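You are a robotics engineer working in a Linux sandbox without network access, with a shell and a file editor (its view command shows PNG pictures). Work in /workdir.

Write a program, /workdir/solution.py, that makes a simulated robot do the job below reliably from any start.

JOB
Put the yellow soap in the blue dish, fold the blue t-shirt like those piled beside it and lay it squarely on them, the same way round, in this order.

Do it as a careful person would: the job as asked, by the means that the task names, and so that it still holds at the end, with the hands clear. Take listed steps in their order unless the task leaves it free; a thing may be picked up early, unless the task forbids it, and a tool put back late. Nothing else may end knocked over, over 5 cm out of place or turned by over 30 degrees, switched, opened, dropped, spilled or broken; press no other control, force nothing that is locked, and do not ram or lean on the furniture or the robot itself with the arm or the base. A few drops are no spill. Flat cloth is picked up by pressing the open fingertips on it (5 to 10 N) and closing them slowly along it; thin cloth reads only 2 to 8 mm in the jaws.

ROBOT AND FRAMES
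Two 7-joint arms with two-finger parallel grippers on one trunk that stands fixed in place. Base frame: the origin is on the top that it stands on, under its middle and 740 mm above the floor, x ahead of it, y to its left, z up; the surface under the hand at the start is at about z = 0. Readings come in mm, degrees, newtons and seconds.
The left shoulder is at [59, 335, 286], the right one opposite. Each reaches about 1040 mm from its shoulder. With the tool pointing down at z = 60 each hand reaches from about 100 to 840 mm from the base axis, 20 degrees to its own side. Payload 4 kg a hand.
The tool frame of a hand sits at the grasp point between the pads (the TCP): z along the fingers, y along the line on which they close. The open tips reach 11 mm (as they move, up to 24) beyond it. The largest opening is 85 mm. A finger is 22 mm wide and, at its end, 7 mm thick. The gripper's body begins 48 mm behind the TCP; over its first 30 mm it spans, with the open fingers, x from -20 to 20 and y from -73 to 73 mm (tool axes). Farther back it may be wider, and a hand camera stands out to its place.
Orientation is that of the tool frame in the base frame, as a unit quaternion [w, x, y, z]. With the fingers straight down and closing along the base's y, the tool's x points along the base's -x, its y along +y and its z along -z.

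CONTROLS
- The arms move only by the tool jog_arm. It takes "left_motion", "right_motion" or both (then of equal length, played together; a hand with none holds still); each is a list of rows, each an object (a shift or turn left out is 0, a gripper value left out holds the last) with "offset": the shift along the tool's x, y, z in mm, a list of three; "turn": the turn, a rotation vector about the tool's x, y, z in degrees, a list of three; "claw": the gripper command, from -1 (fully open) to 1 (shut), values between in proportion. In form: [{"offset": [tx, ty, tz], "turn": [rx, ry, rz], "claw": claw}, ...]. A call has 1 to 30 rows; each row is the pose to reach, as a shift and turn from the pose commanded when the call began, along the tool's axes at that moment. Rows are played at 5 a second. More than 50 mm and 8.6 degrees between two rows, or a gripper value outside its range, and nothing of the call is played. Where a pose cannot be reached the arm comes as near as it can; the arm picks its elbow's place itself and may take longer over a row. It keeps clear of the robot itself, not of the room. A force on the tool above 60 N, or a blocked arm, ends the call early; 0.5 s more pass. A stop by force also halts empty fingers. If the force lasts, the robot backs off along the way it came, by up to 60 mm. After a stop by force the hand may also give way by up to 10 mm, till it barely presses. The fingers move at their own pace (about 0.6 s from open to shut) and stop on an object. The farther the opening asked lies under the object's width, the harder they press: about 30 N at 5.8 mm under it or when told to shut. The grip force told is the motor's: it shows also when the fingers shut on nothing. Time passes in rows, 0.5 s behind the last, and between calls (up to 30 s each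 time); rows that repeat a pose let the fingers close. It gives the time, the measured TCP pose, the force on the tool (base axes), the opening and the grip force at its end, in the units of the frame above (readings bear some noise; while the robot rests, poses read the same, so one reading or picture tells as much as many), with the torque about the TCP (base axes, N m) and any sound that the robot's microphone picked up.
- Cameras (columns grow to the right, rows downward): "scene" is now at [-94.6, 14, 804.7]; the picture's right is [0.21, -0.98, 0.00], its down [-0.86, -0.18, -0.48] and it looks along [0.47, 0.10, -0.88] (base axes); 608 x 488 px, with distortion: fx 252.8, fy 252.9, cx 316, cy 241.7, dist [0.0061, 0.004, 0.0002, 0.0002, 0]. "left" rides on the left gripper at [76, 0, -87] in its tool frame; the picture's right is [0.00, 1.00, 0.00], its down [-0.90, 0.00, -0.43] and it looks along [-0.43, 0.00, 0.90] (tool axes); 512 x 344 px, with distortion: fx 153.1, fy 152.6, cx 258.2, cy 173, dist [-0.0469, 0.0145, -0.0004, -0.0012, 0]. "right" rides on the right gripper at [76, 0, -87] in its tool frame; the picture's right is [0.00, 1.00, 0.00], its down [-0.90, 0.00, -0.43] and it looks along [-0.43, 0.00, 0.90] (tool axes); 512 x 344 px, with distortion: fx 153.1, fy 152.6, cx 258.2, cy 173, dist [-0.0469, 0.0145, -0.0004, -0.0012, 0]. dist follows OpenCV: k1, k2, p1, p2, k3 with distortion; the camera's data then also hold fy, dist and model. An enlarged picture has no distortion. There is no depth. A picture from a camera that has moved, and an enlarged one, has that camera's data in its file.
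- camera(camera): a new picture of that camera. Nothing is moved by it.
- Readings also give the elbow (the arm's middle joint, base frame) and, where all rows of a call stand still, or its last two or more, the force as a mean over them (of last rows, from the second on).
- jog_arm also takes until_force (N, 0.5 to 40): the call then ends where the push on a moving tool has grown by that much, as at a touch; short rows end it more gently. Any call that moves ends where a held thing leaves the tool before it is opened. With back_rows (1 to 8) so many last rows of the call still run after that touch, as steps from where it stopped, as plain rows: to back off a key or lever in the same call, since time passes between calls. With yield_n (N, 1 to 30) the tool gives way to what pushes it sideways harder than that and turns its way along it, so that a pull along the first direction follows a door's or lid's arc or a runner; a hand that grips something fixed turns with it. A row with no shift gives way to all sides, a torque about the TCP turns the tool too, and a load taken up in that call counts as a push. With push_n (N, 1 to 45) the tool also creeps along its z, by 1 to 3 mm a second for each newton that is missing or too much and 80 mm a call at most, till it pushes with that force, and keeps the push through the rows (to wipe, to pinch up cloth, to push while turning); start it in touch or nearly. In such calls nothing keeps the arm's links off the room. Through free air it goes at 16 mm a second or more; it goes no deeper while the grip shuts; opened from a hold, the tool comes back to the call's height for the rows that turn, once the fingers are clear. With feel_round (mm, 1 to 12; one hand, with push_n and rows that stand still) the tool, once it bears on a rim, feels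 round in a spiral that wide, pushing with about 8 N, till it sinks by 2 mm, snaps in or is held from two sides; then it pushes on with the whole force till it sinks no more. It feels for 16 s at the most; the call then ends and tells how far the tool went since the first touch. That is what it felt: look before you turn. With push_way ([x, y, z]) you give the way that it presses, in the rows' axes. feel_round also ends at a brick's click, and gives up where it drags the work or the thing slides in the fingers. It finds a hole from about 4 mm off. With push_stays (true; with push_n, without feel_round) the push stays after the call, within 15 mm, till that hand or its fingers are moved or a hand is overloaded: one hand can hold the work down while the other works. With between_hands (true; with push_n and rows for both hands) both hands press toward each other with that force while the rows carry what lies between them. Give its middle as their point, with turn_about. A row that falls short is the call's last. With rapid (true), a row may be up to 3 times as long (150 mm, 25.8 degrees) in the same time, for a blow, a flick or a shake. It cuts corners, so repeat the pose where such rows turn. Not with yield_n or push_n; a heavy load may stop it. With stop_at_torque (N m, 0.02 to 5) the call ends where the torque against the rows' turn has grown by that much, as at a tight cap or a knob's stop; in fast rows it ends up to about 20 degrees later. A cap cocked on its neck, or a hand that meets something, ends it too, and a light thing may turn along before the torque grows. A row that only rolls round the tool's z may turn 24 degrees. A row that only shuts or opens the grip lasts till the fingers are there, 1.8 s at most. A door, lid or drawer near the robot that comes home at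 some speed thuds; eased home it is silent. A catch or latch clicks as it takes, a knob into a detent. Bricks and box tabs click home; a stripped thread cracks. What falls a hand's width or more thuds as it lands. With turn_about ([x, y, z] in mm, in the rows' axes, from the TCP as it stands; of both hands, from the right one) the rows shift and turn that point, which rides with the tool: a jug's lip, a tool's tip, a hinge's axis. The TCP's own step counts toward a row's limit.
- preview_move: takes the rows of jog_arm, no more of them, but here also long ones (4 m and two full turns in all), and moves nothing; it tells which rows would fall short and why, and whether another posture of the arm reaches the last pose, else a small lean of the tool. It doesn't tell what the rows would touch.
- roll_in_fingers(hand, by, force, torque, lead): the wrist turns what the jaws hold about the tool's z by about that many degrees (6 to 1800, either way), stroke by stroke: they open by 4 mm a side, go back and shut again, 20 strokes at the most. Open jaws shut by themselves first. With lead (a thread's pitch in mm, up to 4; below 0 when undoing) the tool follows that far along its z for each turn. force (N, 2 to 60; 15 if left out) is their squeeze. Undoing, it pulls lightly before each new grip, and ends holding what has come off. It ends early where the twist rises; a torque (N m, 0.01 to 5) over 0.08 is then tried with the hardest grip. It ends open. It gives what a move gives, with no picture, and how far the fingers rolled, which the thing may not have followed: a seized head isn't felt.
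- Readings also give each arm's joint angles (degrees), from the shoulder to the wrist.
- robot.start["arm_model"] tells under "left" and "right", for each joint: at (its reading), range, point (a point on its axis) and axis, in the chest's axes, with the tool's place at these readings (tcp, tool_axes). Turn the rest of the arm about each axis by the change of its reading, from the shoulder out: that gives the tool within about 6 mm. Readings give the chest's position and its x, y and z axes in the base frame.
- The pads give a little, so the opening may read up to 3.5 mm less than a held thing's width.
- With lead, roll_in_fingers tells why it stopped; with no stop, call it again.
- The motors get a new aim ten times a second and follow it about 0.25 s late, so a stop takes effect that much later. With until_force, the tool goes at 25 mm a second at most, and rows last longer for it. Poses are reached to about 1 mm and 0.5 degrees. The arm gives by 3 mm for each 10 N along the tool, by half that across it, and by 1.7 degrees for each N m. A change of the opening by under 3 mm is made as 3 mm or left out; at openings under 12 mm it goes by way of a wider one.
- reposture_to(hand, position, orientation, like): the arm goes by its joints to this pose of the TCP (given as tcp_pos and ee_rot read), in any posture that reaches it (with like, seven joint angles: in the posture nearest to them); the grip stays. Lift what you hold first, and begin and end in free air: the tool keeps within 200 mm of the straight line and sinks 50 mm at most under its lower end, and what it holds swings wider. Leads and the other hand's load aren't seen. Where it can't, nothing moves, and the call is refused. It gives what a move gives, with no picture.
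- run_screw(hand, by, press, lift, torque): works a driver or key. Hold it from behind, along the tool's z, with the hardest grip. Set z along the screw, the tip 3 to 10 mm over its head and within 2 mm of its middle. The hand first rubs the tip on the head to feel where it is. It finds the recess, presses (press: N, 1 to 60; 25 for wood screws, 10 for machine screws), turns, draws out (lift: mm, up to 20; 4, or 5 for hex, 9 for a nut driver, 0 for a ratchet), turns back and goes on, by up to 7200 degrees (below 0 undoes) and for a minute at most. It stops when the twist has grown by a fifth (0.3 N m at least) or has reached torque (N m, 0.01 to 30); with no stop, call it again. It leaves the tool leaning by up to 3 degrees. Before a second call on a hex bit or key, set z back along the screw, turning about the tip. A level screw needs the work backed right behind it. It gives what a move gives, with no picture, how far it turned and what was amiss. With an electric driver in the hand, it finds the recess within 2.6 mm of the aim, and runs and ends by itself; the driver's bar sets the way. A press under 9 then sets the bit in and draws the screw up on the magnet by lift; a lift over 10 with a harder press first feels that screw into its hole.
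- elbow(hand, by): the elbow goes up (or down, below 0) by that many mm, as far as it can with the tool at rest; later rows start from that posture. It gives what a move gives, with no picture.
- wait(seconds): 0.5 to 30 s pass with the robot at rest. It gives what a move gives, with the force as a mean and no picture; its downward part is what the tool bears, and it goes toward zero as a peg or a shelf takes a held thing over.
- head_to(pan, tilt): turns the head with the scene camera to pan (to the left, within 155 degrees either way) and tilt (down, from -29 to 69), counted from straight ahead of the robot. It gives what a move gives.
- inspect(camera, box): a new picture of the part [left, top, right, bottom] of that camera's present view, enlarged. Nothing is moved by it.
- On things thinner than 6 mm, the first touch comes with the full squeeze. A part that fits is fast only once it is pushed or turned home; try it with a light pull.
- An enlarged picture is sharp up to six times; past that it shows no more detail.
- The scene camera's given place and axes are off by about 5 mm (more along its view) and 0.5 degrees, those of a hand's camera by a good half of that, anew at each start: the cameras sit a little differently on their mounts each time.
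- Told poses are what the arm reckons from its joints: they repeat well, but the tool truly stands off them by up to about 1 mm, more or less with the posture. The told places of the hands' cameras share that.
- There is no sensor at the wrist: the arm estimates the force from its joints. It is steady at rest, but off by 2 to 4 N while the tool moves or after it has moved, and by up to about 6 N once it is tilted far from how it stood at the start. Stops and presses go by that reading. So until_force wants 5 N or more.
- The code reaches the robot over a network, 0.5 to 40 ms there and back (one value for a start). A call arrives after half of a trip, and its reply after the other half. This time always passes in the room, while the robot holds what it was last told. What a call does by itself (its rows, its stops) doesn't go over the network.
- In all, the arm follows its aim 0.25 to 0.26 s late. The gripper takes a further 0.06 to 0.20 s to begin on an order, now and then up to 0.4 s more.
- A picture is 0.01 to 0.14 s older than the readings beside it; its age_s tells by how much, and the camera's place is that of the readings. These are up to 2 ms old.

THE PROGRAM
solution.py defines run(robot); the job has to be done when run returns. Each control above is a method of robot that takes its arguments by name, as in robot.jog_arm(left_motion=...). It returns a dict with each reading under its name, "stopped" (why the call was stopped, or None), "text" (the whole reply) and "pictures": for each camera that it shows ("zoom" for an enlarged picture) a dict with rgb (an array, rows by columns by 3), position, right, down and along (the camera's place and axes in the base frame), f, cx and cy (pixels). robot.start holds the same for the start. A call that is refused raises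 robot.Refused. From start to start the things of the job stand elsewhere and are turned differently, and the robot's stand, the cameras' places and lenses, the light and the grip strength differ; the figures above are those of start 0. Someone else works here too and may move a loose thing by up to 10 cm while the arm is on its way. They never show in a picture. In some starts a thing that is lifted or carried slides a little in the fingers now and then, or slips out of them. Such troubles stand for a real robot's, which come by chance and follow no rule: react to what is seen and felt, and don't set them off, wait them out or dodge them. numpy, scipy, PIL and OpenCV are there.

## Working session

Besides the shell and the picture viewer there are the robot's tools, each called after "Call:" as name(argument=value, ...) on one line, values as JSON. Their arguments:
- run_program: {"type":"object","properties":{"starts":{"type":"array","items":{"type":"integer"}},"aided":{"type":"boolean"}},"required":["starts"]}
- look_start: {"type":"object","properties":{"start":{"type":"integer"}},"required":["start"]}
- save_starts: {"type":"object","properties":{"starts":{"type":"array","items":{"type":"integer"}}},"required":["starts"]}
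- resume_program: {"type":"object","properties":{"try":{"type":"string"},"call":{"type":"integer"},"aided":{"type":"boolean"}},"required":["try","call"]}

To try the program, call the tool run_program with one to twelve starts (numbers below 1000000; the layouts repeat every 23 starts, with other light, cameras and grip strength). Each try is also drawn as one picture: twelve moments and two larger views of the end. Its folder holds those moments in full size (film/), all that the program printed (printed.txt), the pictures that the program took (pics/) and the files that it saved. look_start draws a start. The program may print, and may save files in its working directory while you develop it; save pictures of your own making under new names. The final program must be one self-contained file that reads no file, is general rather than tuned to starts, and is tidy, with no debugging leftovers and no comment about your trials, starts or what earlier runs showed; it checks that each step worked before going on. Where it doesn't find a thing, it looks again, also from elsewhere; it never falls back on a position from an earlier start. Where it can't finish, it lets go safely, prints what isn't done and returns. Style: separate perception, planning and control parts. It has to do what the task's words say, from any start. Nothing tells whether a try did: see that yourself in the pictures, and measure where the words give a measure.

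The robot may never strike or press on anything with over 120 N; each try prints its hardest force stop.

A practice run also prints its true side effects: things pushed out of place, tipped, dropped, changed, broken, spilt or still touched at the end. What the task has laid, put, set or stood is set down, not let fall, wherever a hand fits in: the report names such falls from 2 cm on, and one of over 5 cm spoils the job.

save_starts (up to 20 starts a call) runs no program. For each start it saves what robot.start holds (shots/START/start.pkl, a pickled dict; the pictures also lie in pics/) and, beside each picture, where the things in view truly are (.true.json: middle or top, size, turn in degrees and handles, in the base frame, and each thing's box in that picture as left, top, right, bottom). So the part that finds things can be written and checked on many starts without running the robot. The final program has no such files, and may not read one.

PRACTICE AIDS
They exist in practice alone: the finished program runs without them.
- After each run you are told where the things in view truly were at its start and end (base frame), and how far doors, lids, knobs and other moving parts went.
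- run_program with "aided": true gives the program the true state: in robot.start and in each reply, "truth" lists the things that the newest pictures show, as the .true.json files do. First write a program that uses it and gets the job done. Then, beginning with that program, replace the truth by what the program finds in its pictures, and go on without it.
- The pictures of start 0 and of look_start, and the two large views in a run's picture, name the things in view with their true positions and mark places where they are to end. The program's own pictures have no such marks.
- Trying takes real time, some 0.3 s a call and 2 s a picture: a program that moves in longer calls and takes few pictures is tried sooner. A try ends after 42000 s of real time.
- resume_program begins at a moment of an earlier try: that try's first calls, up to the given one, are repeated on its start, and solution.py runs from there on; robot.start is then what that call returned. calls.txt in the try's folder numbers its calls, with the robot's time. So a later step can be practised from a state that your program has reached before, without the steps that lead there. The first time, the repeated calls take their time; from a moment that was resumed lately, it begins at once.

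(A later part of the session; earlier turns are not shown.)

```bash
cd /workdir; cat src/c_arms.py
```

```text
# ======================================================================== planning: the arms

UPPER_ARM, FOREARM, HAND_LENGTH = 420.8, 314.3, 309.6
CAMERA_OFFSET = np.array([76.0, 0.0, -87.0])
GRIPPER_BALLS = np.array([[0, 25, -65], [0, -25, -65], [76, 0, -95], [55, 0, -155], [0, 0, 0]])
BALL_RADII = np.array([50.0] * 5 + [46] * 8 + [42] * 7 + [44] * 5 + [40, 40, 32, 36, 22])
COLUMN, LINKS, WRIST_ON, CAMERA_BALLS = slice(0, 5), slice(5, 25), slice(20, None), slice(27, 29)
MAST, MAST_RADIUS = np.array([-30.0, 0.0]), 40.0
BACK_LIMIT = -150.0
SWIVELS = (-70, -50, -30, -10, 10, 30, 50, 70)
LIMIT_WEIGHTS = np.array([2, 3, 2, 8, 2, 3, 2])
TRAVEL_HEIGHT, SAFE_ROOM = 120.0, 20.0


def axis_turn(axis, angle):
    x, y, z = axis
    cross = np.array([[0, -z, y], [z, 0, -x], [-y, x, 0]])
    return np.eye(3) + math.sin(angle) * cross + (1 - math.cos(angle)) * cross @ cross


def euler_zyz(matrix, sign):
    return (math.atan2(sign * matrix[1, 2], sign * matrix[0, 2]), sign * math.acos(np.clip(matrix[2, 2], -1, 1)),
            math.atan2(sign * matrix[2, 1], -sign * matrix[2, 0]))


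class Arm:
    """One arm's kinematics, and its shape as a string of balls."""

    def __init__(self, start, hand):
        model = start['arm_model'][hand]
        axes, chest = np.array(start['chest axes'], float).T, np.array(start['chest position'], float)
        self.at, self.range = np.array(model['at']), np.array(model['range'])
        self.points = np.array(model['point']) @ axes.T + chest
        self.axes = np.array([unit(axes @ axis) for axis in model['axis']])
        self.tcp, self.tool = axes @ model['tcp'] + chest, axes @ np.array(model['tool_axes']).T
        self.shoulder = flat(self.points[0]) + UP * self.points[1][2]

    def forward(self, joints):
        """The TCP, the tool's axes, and a point and the axis of each joint."""
        rotation, shift, points, axes = np.eye(3), np.zeros(3), [], []
        for point, axis, angle in zip(self.points, self.axes, np.radians(joints - self.at)):
            points.append(rotation @ point + shift)
            axes.append(rotation @ axis)
            step = axis_turn(axis, angle)
            shift, rotation = shift + rotation @ (point - step @ point), rotation @ step
        return rotation @ self.tcp + shift, rotation @ self.tool, np.array(points), np.array(axes)

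    def solve(self, joints, pose):
        """The joint angles for the pose that are nearest to the given ones, and whether they reach it."""
        joints, goal = np.array(joints, float), pose.rotation.as_matrix()
        for _ in range(12):
            tcp, tool, points, axes = self.forward(joints)
            error = np.r_[(pose.position - tcp) / 300, Rotation.from_matrix(goal @ tool.T).as_rotvec()]
            if np.abs(error).max() < 1e-3:
                return joints, True
            jacobian = np.vstack([np.cross(axes, tcp - points).T / 300, axes.T])
            step = jacobian.T @ np.linalg.solve(jacobian @ jacobian.T + 1e-4 * np.eye(6), error)
            joints += np.degrees(step * min(1, 0.3 / np.abs(step).max()))
        return joints, False

    def posture(self, pose, swivel):
        """Joint angles for the pose, the elbow swung outward from straight up by `swivel`."""
        sense, tool = -self.axes[0][2], pose.rotation.as_matrix()
        to_wrist = pose.position - tool[:, 2] * HAND_LENGTH - self.shoulder
        line, span = unit(to_wrist), np.clip(np.linalg.norm(to_wrist), 200, UPPER_ARM + FOREARM - 1)
        bend = turn(line, -sense * swivel).apply(unit(UP - line * line[2]))
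        ahead = (UPPER_ARM ** 2 - FOREARM ** 2 + span ** 2) / (2 * span)
        upper = (line * ahead + bend * math.sqrt(UPPER_ARM ** 2 - ahead ** 2)) / UPPER_ARM
        fore = (line * span - upper * UPPER_ARM) / FOREARM
        hinge = unit(np.cross(upper, fore))
        q1, q2, q3 = euler_zyz(np.c_[np.cross(hinge, upper), hinge, upper], 1 if upper[:2] @ line[:2] > -0.25 else -1)
        wrist = np.c_[np.cross(hinge, fore), hinge, fore].T @ tool @ np.diag([-1.0, -1, 1])
        q5, q6, q7 = euler_zyz(wrist, 1 if abs(euler_zyz(wrist, 1)[0]) <= 1.7 else -1)
        q4 = math.acos(np.clip(upper @ fore, -1, 1))
        return self.solve(np.degrees([-sense * q1, q2, sense * q3, q4, sense * q5, q6, sense * q7]), pose)[0]

    def balls(self, joints):
        tcp, tool, points, _ = self.forward(joints)
        shoulder, elbow, wrist = points[1], points[3], points[5]
        return np.vstack([np.linspace(flat(shoulder), shoulder, 5), np.linspace(shoulder, elbow, 9)[1:],
                          np.linspace(elbow, wrist, 9)[1:-1], np.linspace(wrist, tcp - 110 * tool[:, 2], 5),
                          tcp + GRIPPER_BALLS @ tool.T])

    def sweep(self, joints, path):
        """Follow the path from these joint angles as the arm's controller would. Gives None where it cannot."""
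        track, room = [], math.inf
        for pose in path:
            joints, reached = self.solve(joints, pose)
            track.append(joints)
            to_limit = np.minimum(joints - self.range[:, 0], self.range[:, 1] - joints) * LIMIT_WEIGHTS
            room = min(room, to_limit.min())
            if room < -40 or not reached:
                return None
        balls = np.array([self.balls(joints) for joints in track])
        return Sweep(path, track, balls, min(room, room_around(balls)))

    def trip(self, joints, pose, goal):
        """The way to the start of the goal's sweep. The posture is changed on arrival, or first if that is safer."""
        path = self.swing(pose, goal.path[0])
        trips = []
        for known, order in ((joints, 1), (goal.joints[0], -1)):
            if sweep := self.sweep(known, path[::order]):
                track = sweep.joints[::order]
                changes = np.vstack([np.linspace(joints, track[0], 5), np.linspace(track[-1], goal.joints[0], 5)])
                balls = np.concatenate([sweep.balls, [self.balls(between) for between in changes]])
                trips.append(Sweep(path, track, balls, min(sweep.room, room_around(balls))))
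                if trips[-1].room > SAFE_ROOM:
                    break
        blind = Sweep(path, [joints], np.array([self.balls(joints), goal.balls[0]]), -math.inf)
        return max(trips, key=lambda trip: trip.room, default=blind)

    def polar(self, pose):
        """A pose as radius, azimuth and height about the shoulder, the tool's spin, and its lean (a vector)."""
        offset = pose.position - flat(self.shoulder)
        local = turn(UP, -azimuth(offset)) * pose.rotation
        fingers = local.apply(UP)
        lean = np.cross(-UP, fingers)
        lean *= math.degrees(math.acos(np.clip(-fingers[2], -1, 1))) / max(np.linalg.norm(lean), 1e-9)
        spin = azimuth((turn(lean, -1) * local).apply([1, 0, 0]))
        return np.r_[np.linalg.norm(offset[:2]), azimuth(offset), offset[2], spin, lean]

    def swing(self, start, goal):
        """A way through the air, round the shoulder, that keeps the last joint within its range."""
        first, last = self.polar(start), self.polar(goal)
        count = 2 + int(np.abs((last - first) / [38, 4.5, 38, 7, 7, 7, 7]).max())
        return [Pose(flat(self.shoulder) + radius * heading(angle) + max(height, TRAVEL_HEIGHT) * UP,
                     turn(UP, angle) * turn(lean, 1) * turn(UP, spin) * turn([1, 0, 0], 180), goal.opening)
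                for radius, angle, height, spin, *lean in np.linspace(first, last, count)] + [goal]


@dataclass
class Sweep:
    """A path, the joint angles and balls along it, and the least room left on the way."""
    path: list
    joints: list
    balls: np.ndarray
    room: float


def gap(first, second, first_part=slice(None), second_part=slice(None)):
    """The least room between two strings of balls, moment by moment."""
    distance = np.linalg.norm(first[..., first_part, None, :] - second[..., None, second_part, :], axis=-1)
    return (distance - BALL_RADII[first_part, None] - BALL_RADII[second_part]).min()


def room_around(balls):
    """The least room that an arm leaves to the table, the wall behind it, the head's mast and its own column."""
    to_mast = np.linalg.norm(balls[..., :2] - MAST, axis=-1) - BALL_RADII - MAST_RADIUS
    to_table, to_wall = balls[..., 2] - BALL_RADII, balls[..., 0] - BALL_RADII - BACK_LIMIT
    return min(to_mast.min(), to_wall.min(), to_table[:, LINKS].min(), to_table[:, CAMERA_BALLS].min(),
               gap(balls, balls, COLUMN, WRIST_ON))


def choose_postures(arms, joints, paths, may_flip=True):
    """For paths that are played together, the finger order and elbow of each arm that leave the most room."""
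    options = []
    for hand, path in in_steps({hand: path[0] for hand, path in paths.items()}, paths, 60.0, 12.0).items():
        arm = arms[hand]
        ways = [path, [pose.flipped() for pose in path]] if may_flip else [path]
        options.append([(sweep, 0.1 * abs(swivel - 10) + 0.03 * np.abs(sweep.joints[0] - joints[hand]).max())
                        for way in ways if abs(arm.polar(way[0])[3]) < 150
                        for swivel in SWIVELS if (sweep := arm.sweep(arm.posture(way[0], swivel), way))])
    best, best_score, best_room = None, -math.inf, -math.inf
    for (first, first_cost), (second, second_cost) in itertools.product(*options):
        room = min(first.room, second.room, gap(first.balls, second.balls))
        score = min(room, 60) - first_cost - second_cost
        if score > best_score:
            best, best_score, best_room = dict(zip(paths, (first, second))), score, room
    return best, best_room


def choose_trips(arms, joints, poses, sweeps):
    """The arms' ways to the starts of their sweeps, in the better order, and the room left between the arms."""
    trips = {hand: arms[hand].trip(joints[hand], poses[hand], sweeps[hand]) for hand in HANDS}
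    rooms = {(first, second): min(gap(trips[first].balls, arms[second].balls(joints[second])),
                                  gap(trips[second].balls, sweeps[first].balls[0]))
             for first, second in itertools.permutations(HANDS)}
    order = max(rooms, key=rooms.get)
    return {hand: trips[hand] for hand in order}, min(rooms[order], *(trip.room + SAFE_ROOM for trip in trips.values()))


def camera_pose(arm, spot, height, facing=None):
    """The pose that has the hand's camera at this height, with the spot in the middle of its free view."""
    ahead = heading(azimuth(spot - arm.shoulder) if facing is None else facing)
    position = flat(spot) + (0.08 * height - CAMERA_OFFSET[0]) * ahead + (height + CAMERA_OFFSET[2]) * UP
    return Pose(position, turn(UP, azimuth(ahead)) * turn([1, 0, 0], 180), FULL_OPENING)


def rest_pose(arm):
    return camera_pose(arm, flat(arm.shoulder) + [380, 0.35 * arm.shoulder[1], 0], 320)
```

```bash
cd /workdir; cat src/d_plans.py
```

```text
# ======================================================================== planning: the moves

@dataclass(frozen=True)
class Pinch:
    """How an edge of cloth is taken and put down."""
    opening: float      # of the fingers as they come down astride the edge
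    inset: float        # of the inner finger from the edge
    thickness: float    # of the cloth under the inner finger
    tilt: float         # of the fingers, so that the outer one reaches the table and catches every layer
    landing: float      # height of the fingertips over the support when they let go
    pitch: float        # of the fingers, back toward the cloth, when they let go
    release: tuple      # way ahead, rise and opening: the trailing finger lays the edge flat and leaves


WIPE = ((0, 0, 0), (0, 0, 16), (12, 0, 40), (45, 0, 40), (35, 20, 40), (35, 85, 40))
SLIP_OUT = ((0, 0, 0), (0, 0, 16), (12, 3, 40), (20, 10, 40), (45, 12, 40), (38, 30, 40), (38, 85, 40))
SIDE_PINCH = Pinch(opening=40, inset=28, thickness=3, tilt=4.5, landing=12, pitch=0, release=WIPE)
HEM_PINCH = Pinch(opening=52, inset=38, thickness=7, tilt=7, landing=24, pitch=0, release=WIPE)
PACKET_PINCH = Pinch(opening=54, inset=38, thickness=10, tilt=0, landing=18, pitch=30, release=SLIP_OUT)
HOVER = 100.0
CREASE_ALLOWANCE, HEM_TAPER = 3.0, 4.0
HEM_MARGIN, HEM_DRAG, HANDS_APART = 30.0, 60.0, 142.0
PACKET_MARGIN, PACKET_STUB, PACKET_LEAN, PACKET_DRAG = 36.0, 22.0, 28.0, 4.0
LAY_RISE, LAY_BULGE = 15.0, 1.3
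PAST_COLUMN, OVER_PILE = 250.0, 30.0


@dataclass
class ClothPath:
    """One hand's poses for each stage of a move of cloth."""
    reach: list
    pinch: list
    carry: list
    release: list

    def outline(self):
        return self.reach + self.carry + self.release

    def flipped(self):
        return ClothPath(*([pose.flipped() for pose in stage] for stage in vars(self).values()))


def edge_grip(edge, outward, pinch, fingers=-UP):
    """Come down astride the edge, and close slowly toward the inner finger."""
    lower_corner, tilt = 11 * np.linalg.norm(fingers[:2]), turn(np.cross(UP, outward), pinch.tilt)
    middle = flat(edge) + outward * (pinch.opening / 2 - pinch.inset) + (pinch.thickness + 2 + lower_corner) * UP
    touch = fingertip_pose(middle, tilt.apply(outward), pinch.opening, tilt.apply(fingers))
    openings = [pinch.opening, *np.linspace(pinch.opening, 13, round((pinch.opening - 9) / 4)), 0, 0, 0]
    shifts = np.linspace(0, pinch.opening / 2 - 2, len(openings) + 1)[1:]
    return ([touch.shifted(HOVER * UP), touch.shifted(20 * UP), touch],
            [touch.shifted(-outward * shift, opening) for shift, opening in zip(shifts, openings)])


def plan_flap(edge, outward, crease, toward_flap, pinch, drag):
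    """Take the edge, pull the cloth by `drag`, and lay the edge down at its mirror image across the crease."""
    reach, closing = edge_grip(edge, outward, pinch)
    held = flat(edge) - outward * pinch.inset + drag
    radius = (held - drag - crease) @ toward_flap
    swing = 2 * wrap(azimuth(toward_flap) - azimuth(outward))
    carry = [fingertip_pose(held + shift + (pinch.thickness + 7) * UP, outward, 0) for shift in (-drag, 0)]
    for share in np.linspace(0, 1, 7)[1:]:
        cos, sin = math.cos(share * math.pi), math.sin(share * math.pi)
        slack = radius / (abs(cos) ** 1.3 + abs(sin) ** 1.3) ** (1 / 1.3)
        tip = held + toward_flap * (slack * cos - radius) + (pinch.landing + 0.9 * slack * sin) * UP
        back = turn(UP, swing * share).apply(outward)
        pitch = turn(np.cross(back, UP), pinch.pitch * share)
        carry.append(fingertip_pose(tip, pitch.apply(back), 0, pitch.apply(-UP)))
    release = [carry[-1].shifted(rise * UP - ahead * toward_flap, opening) for ahead, rise, opening in pinch.release]
    return ClothPath(reach, closing, carry, release)


def plan_side_fold(hem_corner, cuff, crease, side, drag):
    """The hand on that side takes the hem's corner, and the other one reaches across for the sleeve.

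    What lies folded already is left alone. The hem goes in a little farther, so that it will lie hidden.
    """
    outward = side * crease.across
    near = 'left' if outward[1] > 0 else 'right'
    grips = {near: (hem_corner, crease.origin - HEM_TAPER * outward), OTHER[near]: (cuff, crease.origin)}
    return {hand: plan_flap(edge.point, edge.outward, line, outward, SIDE_PINCH, drag)
            for hand, (edge, line) in grips.items() if edge and (edge.point - line) @ outward > SIDE_PINCH.inset + 10}


def plan_hem_fold(strip, outline):
    """Both hands take the hem and lay it on the collar."""
    collar = strip.local(outline)[:, 0].min()
    paths = {}
    for hand in HANDS:
        v = SIDE[hand] * max(strip.width / 2 - HEM_MARGIN, HANDS_APART / 2)
        hem = end_of(outline, strip, v)
        paths[hand] = plan_flap(strip.point(hem, v), strip.along, strip.point((hem + collar) / 2, v),
                                strip.along, HEM_PINCH, HEM_DRAG * strip.along)
    return paths


def plan_turn(packet, goal, angle):
    """Open fingers come down on the packet's middle, and slide it to the goal as they turn."""
    touch = fingertip_pose(packet.point(0, 0, packet.top), packet.across, FULL_OPENING)
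    slide = [Pose(touch.position + flat(goal - packet.origin) * share, turn(UP, angle * share) * touch.rotation)
             for share in np.linspace(0, 1, 7)[1:]]
    return ClothPath([touch.shifted(HOVER * UP), touch.shifted(20 * UP), touch], [], slide, [slide[-1].shifted(HOVER * UP)])


def finger_way(frame, lean, pitch):
    """Fingers leaned from straight down toward the frame's left, and pitched toward its back."""
    lean, pitch = np.radians(lean), np.radians(pitch)
    return (np.multiply.outer(np.sin(lean), frame.across) - np.multiply.outer(np.cos(lean) * np.sin(pitch), frame.along)
            - np.multiply.outer(np.cos(lean) * np.cos(pitch), UP))


def reaching_pose(arms, hand, tip, frame, lean, pitch):
    """The hold on an edge across the frame that is nearest to this lean and pitch and within the arm's reach."""
    leans, pitches = (grid.ravel() for grid in np.meshgrid(np.arange(-74, 76, 2.0), np.arange(-50, 82, 2.0)))
    ways = finger_way(frame, leans, pitches)
    wrists = tip - (HAND_LENGTH + 24) * ways
    shoulder, other_column = arms[hand].shoulder, arms[OTHER[hand]].shoulder[:2]
    span = np.linalg.norm(wrists - shoulder, axis=1)
    links = np.concatenate([np.linspace(tip - 90 * ways, wrists, 6), np.linspace(wrists, shoulder, 12)])
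    to_column = np.linalg.norm(links[..., :2] - other_column, axis=-1).min(axis=0)
    lack = np.maximum([span - (UPPER_ARM + FOREARM - 25), 290 - span, 135 - to_column, tip[2] + 90 - wrists[:, 2]], 0)
    best = np.argmin(200 * lack.sum(axis=0) + (leans - lean) ** 2 + 0.4 * (pitches - pitch) ** 2)
    return fingertip_pose(tip, -turn(frame.across, pitches[best]).apply(frame.along), 0, ways[best])


def plan_lay(arms, hand, packet, outline, pile):
    """Lift the packet by the folded edge at its back, and lay it on the pile from the collar on.

    That turns it over. The hand that is farther from the pile leans, to reach past the other arm.
    """
    pinch, pile_side = PACKET_PINCH, np.sign(pile.origin[1])
    lean = 0.0 if SIDE[hand] == pile_side else pile_side * PACKET_LEAN
    v = SIDE[hand] * (packet.width / 2 - PACKET_MARGIN)
    edge, hang = end_of(outline, packet, v, -1), packet.length - PACKET_STUB
    high, low = pile.top + hang + 35, pile.top + pinch.landing + 11 * math.sin(math.radians(abs(lean)))
    first, last = -packet.length / 2 - PACKET_DRAG, packet.length / 2 - PACKET_STUB
    past_column = Frame(flat(arms['left'].shoulder) * [1, pile_side, 0] + [PAST_COLUMN, 0, 0],
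                        packet.yaw + wrap(pile.yaw - packet.yaw) / 2)

    def held(frame, u, z, pitch=0.0):
        return reaching_pose(arms, hand, frame.point(u, v, z), frame, lean, pitch)

    reach, closing = edge_grip(packet.point(edge, v), -packet.along, pinch, finger_way(packet, lean, 0))
    carry = [held(packet, edge + pinch.inset + hang * ahead, z)
             for ahead, z in ((0, 30), (0.15, 30 + 0.45 * hang), (0.3, 30 + 0.85 * hang), (0.3, high))]
    carry += [held(past_column, 0, high), held(pile, OVER_PILE, high), *[held(pile, first, high)] * 7]
    carry += [held(pile, first + (last - first) * share,
                   pile.top + (low - pile.top) * share + (hang + LAY_RISE) * (1 - share ** LAY_BULGE), pinch.pitch * share)
              for share in np.linspace(0, 1, 7)]
    release = [replace(held(pile, last + ahead, low + rise, pinch.pitch), opening=opening)
               for ahead, rise, opening in pinch.release]
    return ClothPath(reach, closing, carry, release)


SOAP_GRIP_HEIGHT, SOAP_LIFT = 6.0, 46.0


def soap_hold(box, height, width):
    """The hold on a bar of this width that lies as the box does, with the fingertips at this height."""
    return replace(fingertip_pose(box.point(0, 0, height), -box.across, width), opening=0)


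def soap_lift(soap, dish, pile):
    """How far to lift the bar: little, but enough for the things on the way."""
    passes_pile = pile.outside(np.linspace(soap.origin, dish.origin, 20)).min() < soap.length / 2 + 15
    return max(SOAP_LIFT, passes_pile * (pile.top + 12))
```

```bash
cd /workdir; cat src/e_control.py
```

```text
# ======================================================================== control

MAX_ROWS = 30
POSTURE_TOLERANCE = 6.0
PINCH_PRESS, TURN_PRESS = 7.0, 10.0
OUT_OF_REACH = 'a pose was out of reach'


class Rig:
    """The robot's controls, in terms of poses in the base frame."""

    def __init__(self, robot):
        self.robot, self.readings = robot, robot.start
        self.arms = {hand: Arm(robot.start, hand) for hand in HANDS}

    def pose(self, hand):
        w, x, y, z = self.readings[hand + '_ee_rot']
        return Pose(np.array(self.readings[hand + '_tcp_pos'], float), Rotation.from_quat([x, y, z, w]))

    def poses(self):
        return {hand: self.pose(hand) for hand in HANDS}

    def joints(self):
        return {hand: np.array(self.readings[hand + '_joint angles'], float) for hand in HANDS}

    def opening(self, hand):
        return self.readings[hand + '_grip_width']

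    def view(self, hand, height):
        """What this hand's camera sees now, as a top view of the plane at this height."""
        balls = [ball for other, joints in self.joints().items()
                 for ball in list(zip(self.arms[other].balls(joints), BALL_RADII))[:20 if other == hand else None]]
        return TopView(self.robot.camera(camera=hand)['pictures'][hand], balls, height)

    def row(self, hand, goal):
        start = self.pose(hand)
        back = start.rotation.inv()
        row = {'offset': back.apply(goal.position - start.position).tolist(),
               'turn': (back * goal.rotation).as_rotvec(degrees=True).tolist()}
        if goal.opening is not None:
            row['claw'] = float(np.clip(1 - 2 * goal.opening / FULL_OPENING, -1, 1))
        return row

    def move(self, paths, step=45.0, **options):
        """Take the hands along their paths together. Gives why they were stopped, or None."""
        rows = in_steps(self.poses(), paths, step)
        while count := len(next(iter(rows.values()))):
            count = math.ceil(count / math.ceil(count / MAX_ROWS))
            motions = {hand + '_motion': [self.row(hand, pose) for pose in rows[hand][:count]] for hand in rows}
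            self.readings = self.robot.jog_arm(**motions, **options)
            if self.readings['stopped']:
                return self.readings['stopped']
            miss = max(np.linalg.norm(self.pose(hand).position - rows[hand][count - 1].position) for hand in rows)
            if miss > 20 and 'push_n' not in options:
                return OUT_OF_REACH
            rows = in_steps(self.poses(), {hand: rows[hand][count:] for hand in rows}, 49.0, 8.5)
        return None

    def must_move(self, paths, step=45.0):
        if stopped := self.move(paths, step):
            raise Failure(stopped)

    def lift_clear(self):
        """Raise the hands that are low, straight up."""
        for _ in range(3):
            low = {hand: [pose.shifted((TRAVEL_HEIGHT - pose.position[2]) * UP)]
                   for hand, pose in self.poses().items() if pose.position[2] < TRAVEL_HEIGHT - 15}
            if low:
                self.move(low)

    def take_posture(self, hand, pose, joints):
        if np.abs(self.joints()[hand] - joints).max() > POSTURE_TOLERANCE:
            x, y, z, w = pose.rotation.as_quat().tolist()
            with contextlib.suppress(self.robot.Refused):
                self.readings = self.robot.reposture_to(hand=hand, position=pose.position.tolist(),
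                                                        orientation=[w, x, y, z], like=joints.tolist())

    def travel(self, hand, trip, sweep):
        """Take one hand through the air to the start of its sweep. Tells whether it is ready to follow it."""
        now, goal = self.pose(hand), sweep.path[0]
        if np.linalg.norm(now.position - goal.position) > 3 or now.angle_to(goal) > 2:
            self.take_posture(hand, trip.path[0], trip.joints[0])
            self.move({hand: trip.path + [goal]}, 49.0)
        self.take_posture(hand, goal, sweep.joints[0])
        ahead = self.arms[hand].sweep(self.joints()[hand], sweep.path)
        return (np.linalg.norm(self.pose(hand).position - goal.position) < 8
                and ahead is not None and ahead.room > min(sweep.room - SAFE_ROOM, 0))

    def approach(self, paths, may_flip=True):
        """Bring the hands to the starts of their paths, a hand without one to rest. Tells which are flipped."""
        count = len(next(iter(paths.values())))
        paths = {hand: paths.get(hand) or [rest_pose(self.arms[hand])] * count for hand in HANDS}
        self.lift_clear()
        sweeps, room = choose_postures(self.arms, self.joints(), paths, may_flip)
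        if room < -10:
            raise Failure('the arms cannot reach there')
        for attempt in range(3):
            trips, way = choose_trips(self.arms, self.joints(), self.poses(), sweeps)
            if attempt or way < min(SAFE_ROOM, room - 5):
                self.withdraw()
                trips, _ = choose_trips(self.arms, self.joints(), self.poses(), sweeps)
            if all(self.travel(hand, trip, sweeps[hand]) for hand, trip in trips.items()):
                return {hand: sweeps[hand].path[0].angle_to(paths[hand][0]) > 90 for hand in HANDS}
        raise Failure('the arms found no way there')

    def withdraw(self):
        """Take both hands to their places of rest."""
        self.lift_clear()
        paths = {hand: [rest_pose(self.arms[hand])] for hand in HANDS}
        sweeps, _ = choose_postures(self.arms, self.joints(), paths, may_flip=False)
        for hand, trip in choose_trips(self.arms, self.joints(), self.poses(), sweeps)[0].items():
            self.travel(hand, trip, sweeps[hand])

    def look(self, hand, spot, distance, height, facing=None):
        """A top view of the plane at this height, from this far above the spot."""
        self.approach({hand: [camera_pose(self.arms[hand], spot, height + distance, facing)]}, may_flip=False)
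        return self.view(hand, height)

    def feel_down(self, hand, depth, step=4.0):
        """Lower the hand by this much at most. Tells whether it met something."""
        return self.move({hand: [self.pose(hand).shifted(-depth * UP)]}, step, until_force=6) is not None

    def reach_cloth(self, paths):
        """Bring the fingertips down on the cloth. Gives the paths in the finger order that the arms took."""
        flipped = self.approach({hand: path.outline() for hand, path in paths.items()})
        paths = {hand: path.flipped() if flipped[hand] else path for hand, path in paths.items()}
        self.must_move(stage(paths, 'reach'), 30.0)
        return paths

    def holds_cloth(self, hand):
        return 1.0 < self.opening(hand) < 25.0

    def let_go(self, hands=HANDS, opening=60.0):
        """Open the fingers where they are, and go up."""
        self.move({hand: [self.pose(hand).shifted(0, max(opening, self.opening(hand)))] * 2 for hand in hands})
        self.lift_clear()

    def set_down(self):
        """Lower whatever a hand still holds until it rests, and let go of it."""
        holding = [hand for hand in HANDS if self.opening(hand) > 1.0 and self.readings[hand + '_finger_force'] > 1.5]
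        if holding:
            depth = min(self.pose(hand).position[2] for hand in holding) - 30
            self.move({hand: [self.pose(hand).shifted(-max(depth, 0) * UP)] for hand in holding}, 5.0, until_force=6)
            self.let_go(holding)

    def move_cloth(self, paths):
        """Pinch, carry and release. Where a hand gets no good hold, the cloth stays where it is."""
        paths = self.reach_cloth(paths)
        self.move(stage(paths, 'pinch'), push_n=PINCH_PRESS)
        if all(self.holds_cloth(hand) for hand in paths):
            self.carry(stage(paths, 'carry'))
            if any(self.holds_cloth(hand) for hand in paths):
                self.move(stage(paths, 'release'), 25.0)
                return
        self.let_go(paths)

    def carry(self, paths):
        """Follow the paths for as long as a hand holds the cloth, leaving out poses that cannot be reached."""
        while stopped := self.move(paths, 35.0):
            holding = [hand for hand in paths if self.holds_cloth(hand)]
            if not holding:
                return
            if len(holding) == len(paths) and stopped != OUT_OF_REACH:
                raise Failure(stopped)
            done = 1 + np.argmin([np.linalg.norm(pose.position - self.pose(holding[0]).position)
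                                  for pose in paths[holding[0]]])
            if done == len(paths[holding[0]]):
                return
            paths = {hand: path[done:] for hand, path in paths.items()}

    def slide_cloth(self, paths):
        """Press the open fingertips on the cloth, and take it along over the table."""
        paths = self.reach_cloth(paths)
        self.move({hand: [path.reach[-1]] * 5 + path.carry for hand, path in paths.items()}, push_n=TURN_PRESS)
        self.lift_clear()


def stage(paths, name):
    return {hand: getattr(path, name) for hand, path in paths.items()}
```

```bash
cd /workdir; cat src/f_job.py
```

```text
# ======================================================================== the job

LOOKOUTS = ((340, 470), (320, 0), (340, -470), (180, 640), (430, 230), (430, -230), (180, -640))
LOOKOUT_HEIGHT = 500.0
TRIES = 4
EDGE_TOLERANCE, STICKING_OUT = 25.0, 15.0


def hand_for(spot):
    return 'left' if spot[1] > 180 else 'right'


class Job:
    def __init__(self, robot):
        self.rig = Rig(robot)
        self.survey = []
        self.pile = self.cloth = self.shirt_yaw = self.hem_line = None

    # ------------------------------------------------------------ looking

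    def leads(self, find, height, hint):
        """Places worth a close look: the hint, then what pictures from high up show, the earlier ones first."""
        if hint is not None:
            yield hint
        fresh = (self.look_out(np.array([*spot, 0.0])) for spot in LOOKOUTS)
        for view in itertools.chain(list(self.survey), fresh):
            if sighting := find(view.at(height)):
                yield sighting.box.origin

    def look_out(self, spot):
        self.survey.insert(0, self.rig.look(hand_for(spot), spot, LOOKOUT_HEIGHT, 0.0))
        return self.survey[0]

    def locate(self, name, find, height, distance, hint=None, facing=None):
        """See the whole thing from right above it."""
        for spot in self.leads(find, height, hint):
            for attempt in range(3):
                try:
                    view = self.rig.look(hand_for(spot), spot, distance * (1 + 0.07 * attempt), height, facing)
                except Failure:
                    break
                if (sighting := find(view)) is None:
                    break
                if sighting.patch.whole and np.linalg.norm(sighting.box.origin - flat(spot)) < 0.25 * distance:
                    return sighting
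                spot = sighting.box.origin
        raise Failure(f'the {name} was not found')

    def locate_pile(self):
        height = self.pile.top if self.pile else PILE_GUESS
        sighting = self.locate('pile', find_pile, height - PILE_EDGE, 350, self.pile and self.pile.origin)
        self.pile = replace(sighting.box, top=height)
        return sighting

    def locate_cloth(self, height, distance, hint=None, facing=0.0):
        self.cloth = self.locate('blue t-shirt', find_cloth, height, distance, hint, facing)
        return self.cloth.patch

    def measure_pile(self):
        """Find the pile, and feel how high it is."""
        sighting = self.locate_pile()
        hand, spot = hand_for(self.pile.origin), self.pile.point(0.2 * self.pile.length, 0)
        above = fingertip_pose(spot + (PILE_GUESS + 45) * UP, np.cross(spot - self.rig.arms[hand].shoulder, UP), 0)
        self.rig.approach({hand: [above.shifted(60 * UP), above]})
        self.rig.must_move({hand: [replace(self.rig.pose(hand), position=above.position)]})
        if not self.rig.feel_down(hand, PILE_GUESS + 40):
            raise Failure('the top of the pile was not felt')
        top = self.rig.pose(hand).position[2] - above.position[2] + PILE_GUESS + 45
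        self.pile = replace((find_pile(sighting.view.at(top - PILE_EDGE)) or sighting).box, top=top)

    # ------------------------------------------------------------ the soap

    def put_soap_in_dish(self):
        self.measure_pile()
        dish_spot = soap_spot = None
        for _ in range(TRIES + 2):
            dish = self.locate('dish', find_dish, DISH_TOP, 210, dish_spot)
            if soap_lies_in(dish):
                return
            if nearby := find_soap(dish.view.at(SOAP_TOP)):
                soap_spot = nearby.box.origin
            soap = self.locate('soap', find_soap, SOAP_TOP, 200, soap_spot).box
            dish_spot, soap_spot = dish.box.origin, soap.origin
            hand = hand_for(soap.origin)
            outward = azimuth(dish_spot - self.rig.arms[hand].shoulder)
            dish = dish.box.facing(outward + np.clip(wrap(azimuth(dish_spot - soap_spot) - outward), -45, 45))
            if soap := self.pick_soap(hand, soap.facing(outward + wrap(dish.yaw - outward) / 2), dish):
                self.place_soap(hand, soap, dish)
        raise Failure('the soap did not come to lie in the dish')

    def pick_soap(self, hand, soap, dish):
        """Gives where the bar lay, if it is now in the fingers."""
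        rig = self.rig
        rig.approach({hand: [camera_pose(rig.arms[hand], soap.origin, 210, soap.yaw)]}, may_flip=False)
        rig.must_move({hand: [camera_pose(rig.arms[hand], soap.origin, 175, soap.yaw)] * 2})
        again = find_soap(rig.view(hand, SOAP_TOP))
        if again is None or not again.patch.whole or abs(wrap(again.box.yaw - soap.yaw, 180)) > 30:
            return None
        soap = again.box.facing(soap.yaw)
        opening = min(soap.width + (12 if dish.outside(soap.origin) < 10 else 24), FULL_OPENING)
        rig.must_move({hand: [replace(soap_hold(soap, height, soap.width), opening=opening) for height in (70, 48)]})
        rig.feel_down(hand, 48 - SOAP_GRIP_HEIGHT)
        rig.move({hand: [rig.pose(hand).shifted(0, 0)] * 2})
        if not 0.5 * soap.width < rig.opening(hand) < soap.width + 8:
            rig.let_go([hand], opening)
            return None
        return soap

    def place_soap(self, hand, soap, dish):
        """Carry the bar low, see that the dish is still there, and feel the bar down into it, or else back."""
        rig, width = self.rig, self.rig.opening(hand)
        gripped = rig.pose(hand).position[2] - soap_hold(soap, 0, width).position[2]
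        high = gripped + soap_lift(soap, dish, self.pile)
        short_of_dish = soap_hold(dish, high, width).shifted(-(CAMERA_OFFSET[0] + 5) * dish.along)
        if not rig.move({hand: [soap_hold(soap, high, width), short_of_dish, short_of_dish]}, 30.0):
            goal = dish if dish_is_at(rig.view(hand, DISH_TOP), dish) else soap
            rig.move({hand: [soap_hold(goal, high, width), soap_hold(goal, gripped + 32, width)]}, 25.0)
        if rig.opening(hand) > width - 10:
            rig.feel_down(hand, rig.pose(hand).position[2] - soap_hold(dish, 2, width).position[2], 3.0)
        rig.let_go([hand], width + 9)

    # ------------------------------------------------------------ the shirt

    def fold_shirt(self):
        self.fold_sides()
        self.fold_hem()

    def fold_sides(self):
        """Fold both sides in, to the pile's width. The first fold also draws the shirt in between the arms."""
        outline = self.locate_cloth(3, 540).outline
        yaw = mirror_axis(outline)
        left, right = (side_edge(outline, Frame(np.zeros(3), yaw), side) for side in (1, -1))
        body = Frame((left.origin + right.origin) / 2, left.yaw + wrap(right.yaw - left.yaw) / 2)
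        self.shirt_yaw, self.hem_line = body.yaw, body.origin[0]
        neck = body.point(body.local(outline)[:, 0].min(), 0)
        first = -1 if neck[1] > 0 else 1
        flap = body.local(left.origin)[1] - self.pile.width / 2 - CREASE_ALLOWANCE
        self.fold_side(first, flap, first * 10 - neck[1])
        self.fold_side(-first, flap, 0.0)

    def fold_side(self, side, flap, drag):
        """Fold in a flap this wide, having drawn the shirt to the left by `drag`."""
        def edge_on(which):
            edge = side_edge(self.cloth.patch.outline, Frame(np.zeros(3), self.shirt_yaw), which)
            return Frame(edge.point(-self.pile.length, 0), edge.yaw)

        remaining = edge_on(-side).local(edge_on(side).origin)[1] - side * flap
        goal = edge_on(-side).origin[1] + drag
        for _ in range(TRIES):
            outline, far = self.cloth.patch.outline, edge_on(-side)
            shift = np.array([0, goal - far.origin[1] if drag else 0, 0])
            paths = plan_side_fold(find_hem_corner(outline, self.shirt_yaw, side), find_cuff(outline, self.shirt_yaw, side),
                                   Frame(far.point(0, remaining), far.yaw), side, shift)
            if not paths:
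                return
            self.rig.move_cloth(paths)
            self.locate_cloth(6, 540, far.point(0, remaining / 2) + shift)
        raise Failure('a side of the shirt did not stay folded')

    def fold_hem(self):
        for _ in range(TRIES):
            strip = fit_box(self.cloth.patch, self.shirt_yaw)
            self.rig.move_cloth(plan_hem_fold(strip, self.cloth.patch.outline))
            outline = self.locate_cloth(12, 380, strip.point(HEM_DRAG - strip.length / 4, 0)).outline
            self.shirt_yaw = strip.yaw
            if np.ptp(strip.local(outline)[:, 0]) < 1.4 * self.pile.length:
                return
        raise Failure('the hem did not stay folded')

    def pile_shirt(self):
        self.turn_packet()
        self.lay_packet()
        self.check_packet()

    def turn_packet(self):
        """Turn the folded shirt on the table, so that its folded edge faces the robot."""
        hand = OTHER[hand_for(self.pile.origin)]
        packet = fit_packet(self.cloth.patch, self.shirt_yaw)
        goal = np.array([self.hem_line - packet.length / 2 - 10, 100 * np.sign(self.pile.origin[1]), 0])
        angle = -SIDE[hand] * 180 - packet.yaw
        for _ in range(TRIES):
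            self.rig.slide_cloth({hand: plan_turn(packet, goal, angle)})
            packet = fit_packet(self.locate_cloth(12, 380, goal), -0.1 * angle)
            angle, self.shirt_yaw = -packet.yaw, packet.yaw
            if abs(angle) < 15 and np.linalg.norm(packet.origin - goal) < 40:
                return
        raise Failure('the folded shirt could not be turned')

    def lay_packet(self):
        for _ in range(TRIES):
            self.locate_pile()
            packet, outline = fit_packet(self.cloth.patch, self.shirt_yaw), self.cloth.patch.outline
            self.rig.move_cloth({hand: plan_lay(self.rig.arms, hand, packet, outline, self.pile) for hand in HANDS})
            self.locate_cloth(self.pile.top + 12, 330, self.pile.origin, facing=None)
            if self.pile.outside(self.cloth.box.origin) < 0:
                return
            if np.linalg.norm(fit_packet(self.locate_cloth(12, 380, packet.origin), packet.yaw).origin - packet.origin) > 50:
                raise Failure('the folded shirt slipped out on the way')
        raise Failure('the folded shirt could not be gripped')

    def check_packet(self):
        packet = fit_packet(self.cloth.patch, self.pile.yaw)
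        if not shows_print(packet, self.cloth):
            raise Failure('it does not lie the same way round as the others')
        if np.abs(self.pile.outside(packet.corners())).max() > EDGE_TOLERANCE:
            raise Failure('its edges are off those of the pile')
        if packet.outside(self.cloth.patch.outline).max() > STICKING_OUT:
            raise Failure('a part of it sticks out')


def run(robot):
    job = Job(robot)
    steps = [('putting the soap in the dish', job.put_soap_in_dish), ('folding the t-shirt', job.fold_shirt),
             ('laying the t-shirt squarely on the pile', job.pile_shirt)]
    try:
        while steps:
            steps[0][1]()
            steps.pop(0)
    except (Failure, robot.Refused) as why:
        print(f"Not done: {', '.join(name for name, _ in steps)} ({why}).")
    finally:
        job.rig.set_down()
        job.rig.withdraw()
```

```bash
cd /workdir; cat dev/log.py; echo ------; cat dev/o_v5.py; echo ------; cat dev/o_plain.py; echo -----; ls dev; ls runs | tail -14
```

```text
# ---- practice overlay: logging
import time, pickle, builtins, traceback, os
T0 = time.time(); _LOG = open('log.txt', 'w', buffering=1); TRUTH = {}; STATE = {'n': 0}
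def log(*a): builtins.print(*a, file=_LOG)
def rr(x): return np.round(np.asarray(x, float)).astype(int).tolist()
class Spy:
    def __init__(s, r): s.r = r; s.start = r.start; s.Refused = r.Refused
    def __getattr__(s, k):
        def call(**kw):
            STATE['n'] += 1
            try: rep = getattr(s.r, k)(**kw)
            except s.r.Refused as e:
                log(STATE['n'], k, 'REFUSED', e); raise
            for t in rep.get('truth') or []: TRUTH[t['name']] = t
            if 'clock' in rep and k != 'camera':
                hs = [h for h in HANDS if h + '_motion' in kw or kw.get('hand') == h]
                log(STATE['n'], k[:3], f"t={rep['clock']} real={time.time()-T0:.0f}", *[f"{h[0].upper()}{rr(rep[h+'_tcp_pos'])} F{rr(rep[h+'_wrist_force'])} w={rep[h+'_grip_width']} g={rep[h+'_finger_force']}" for h in hs], f"E{round(rep['left_elbow'][0])}",
                    *[x for x in kw if 'motion' not in x and k == 'jog_arm'], rep['stopped'] or '', *[l for l in rep['text'].split('\n') if 'reach' in l or 'short' in l or 'would' in l or 'ound' in l])
            return rep
        return call
_locate = Job.locate
def locate(self, name, *a, **k):
    s = _locate(self, name, *a, **k); b = s.box
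    t = TRUTH.get({'pile': 'folded red t-shirt', 'dish': 'blue dish', 'soap': 'yellow soap'}.get(name, name))
    log('SEEN', name, rr(b.origin[:2]), rr([b.yaw, b.length, b.width]), 'truth', t and {k: (rr(v) if not isinstance(v, str) else v) for k, v in t.items() if k != 'name' and not isinstance(v, dict)})
    if 't-shirt' in name:
        STATE['v'] = STATE.get('v', 0) + 1
        pickle.dump({'picture': s.view.picture, 'balls': s.view.balls, 'height': s.view.height, 'truth': dict(TRUTH), 'box': (b.origin, b.yaw)}, open(f'cloth{STATE["v"]}.pkl', 'wb'))
    return s
Job.locate = locate
def which(robot):
    for s in range(20):
        if np.allclose(pickle.load(open(f'/workdir/shots/{s}/start.pkl', 'rb'))['left_tcp_pos'], robot.start['left_tcp_pos'], atol=1): return s
def snap(rig, name, cam='scene'):
    if 'Fake' in type(rig.robot.r).__name__: return
    p = rig.robot.camera(camera=cam)['pictures'][cam]; cv2.imwrite(f'v_{name}.png', p['rgb'][:, :, ::-1])
def zoom_at(rig, name, point, half=60, cam='scene'):
    if 'Fake' in type(rig.robot.r).__name__: return
    p = rig.robot.start['pictures'][cam]; d = point - np.array(p['position'])
    c = p['cx'] + p['f'] * (d @ p['right']) / (d @ p['along']); r = p['cy'] + p['f'] * (d @ p['down']) / (d @ p['along'])
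    p = rig.robot.inspect(camera=cam, box=[max(int(c - half), 0), max(int(r - half), 0), int(c + half), int(r + half)])['pictures']['zoom']; cv2.imwrite(f'v_{name}.png', p['rgb'][:, :, ::-1])
def tips(rig): return {h: p.position + 24 * p.rotation.apply(UP) for h, p in rig.poses().items()}
def sample(rig, name, frame=None):
    T = tips(rig); mid = (T['left'] + T['right']) / 2
    zoom_at(rig, name, mid - 100 * UP, 80); t = TRUTH.get('blue t-shirt')
    F = frame or Frame(mid, azimuth(T['left'] - T['right']) - 90)
    if t and 'neck' in t: log('SAMPLE', name, rig.readings['clock'], 'tips', *[rr([*F.local(T[h]), T[h][2]]) for h in HANDS], 'neck', rr([*F.local(np.array(t['neck'])), t['neck'][2]]), 'own', *[rr([*F.local(np.array(q)), q[2]]) for q in t['own_corners']])
------
V = {}
_carry = Rig.carry
def carry(self, paths):
    n = len(paths['left'])
    def part(a, b): _carry(self, {h: p[a:b] for h, p in paths.items()})
    if n != 20: return _carry(self, paths)
    for k, (a, b) in enumerate(((0, 12), (12, 20))):
        part(a, b); sample(self, f'l{k:02d}', V['job'].pile)
Rig.carry = carry
_init = Job.__init__
def init(self, robot): _init(self, robot); V['job'] = self
Job.__init__ = init
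TABLE = {0: 'A', 1: 'B', 2: 'A', 3: 'B', 6: 'A', 8: 'B', 9: 'A', 10: 'B', 11: 'A', 13: 'B', 14: 'A', 19: 'B'}
_run = run
def run(robot):
    k = which(robot); v = TABLE.get(k, 'A')
    globals().update(dict(A=dict(CREASE_ALLOWANCE=1.0, HEM_TAPER=10.0), B=dict(CREASE_ALLOWANCE=3.0, HEM_TAPER=17.0))[v])
    log(k, v)
    try: _run(Spy(robot))
    except Exception: log(traceback.format_exc())
------
_run = run
def run(robot):
    try: _run(Spy(robot))
    except Exception: log(traceback.format_exc())
-----
back.py
chk.py
cl.py
collect.py
e1.py
e2.py
e3.py
e4.py
e5.py
ed.py
fake.py
fake2.py
fake3.py
feas.py
feas2.py
fold0.py
fold1.py
grips.sh
kin.py
last.sh
lib0.py
log.py
m.png
m1.png
mont.py
o_air.py
o_plain.py
o_r1.py
o_soap.py
o_v1.py
o_v2.py
o_v3.py
o_v4.py
o_v5.py
ortho.py
own.py
pall.py
pk.py
pl.py
pshow.py
ptest.py
res.py
room.py
rooms.py
scenes0.png
scenes1.png
sf.py
skew.py
soapf.py
sol_e5.py
st.py
st2.py
stats.py
swv.py
sym.py
t1.py
top.py
views.py
vm.py
wing.py
wing2.py
018_start14
018_start5
019_start0
019_start1
019_start10
019_start11
019_start13
019_start14
019_start19
019_start2
019_start3
019_start6
019_start8
019_start9
```

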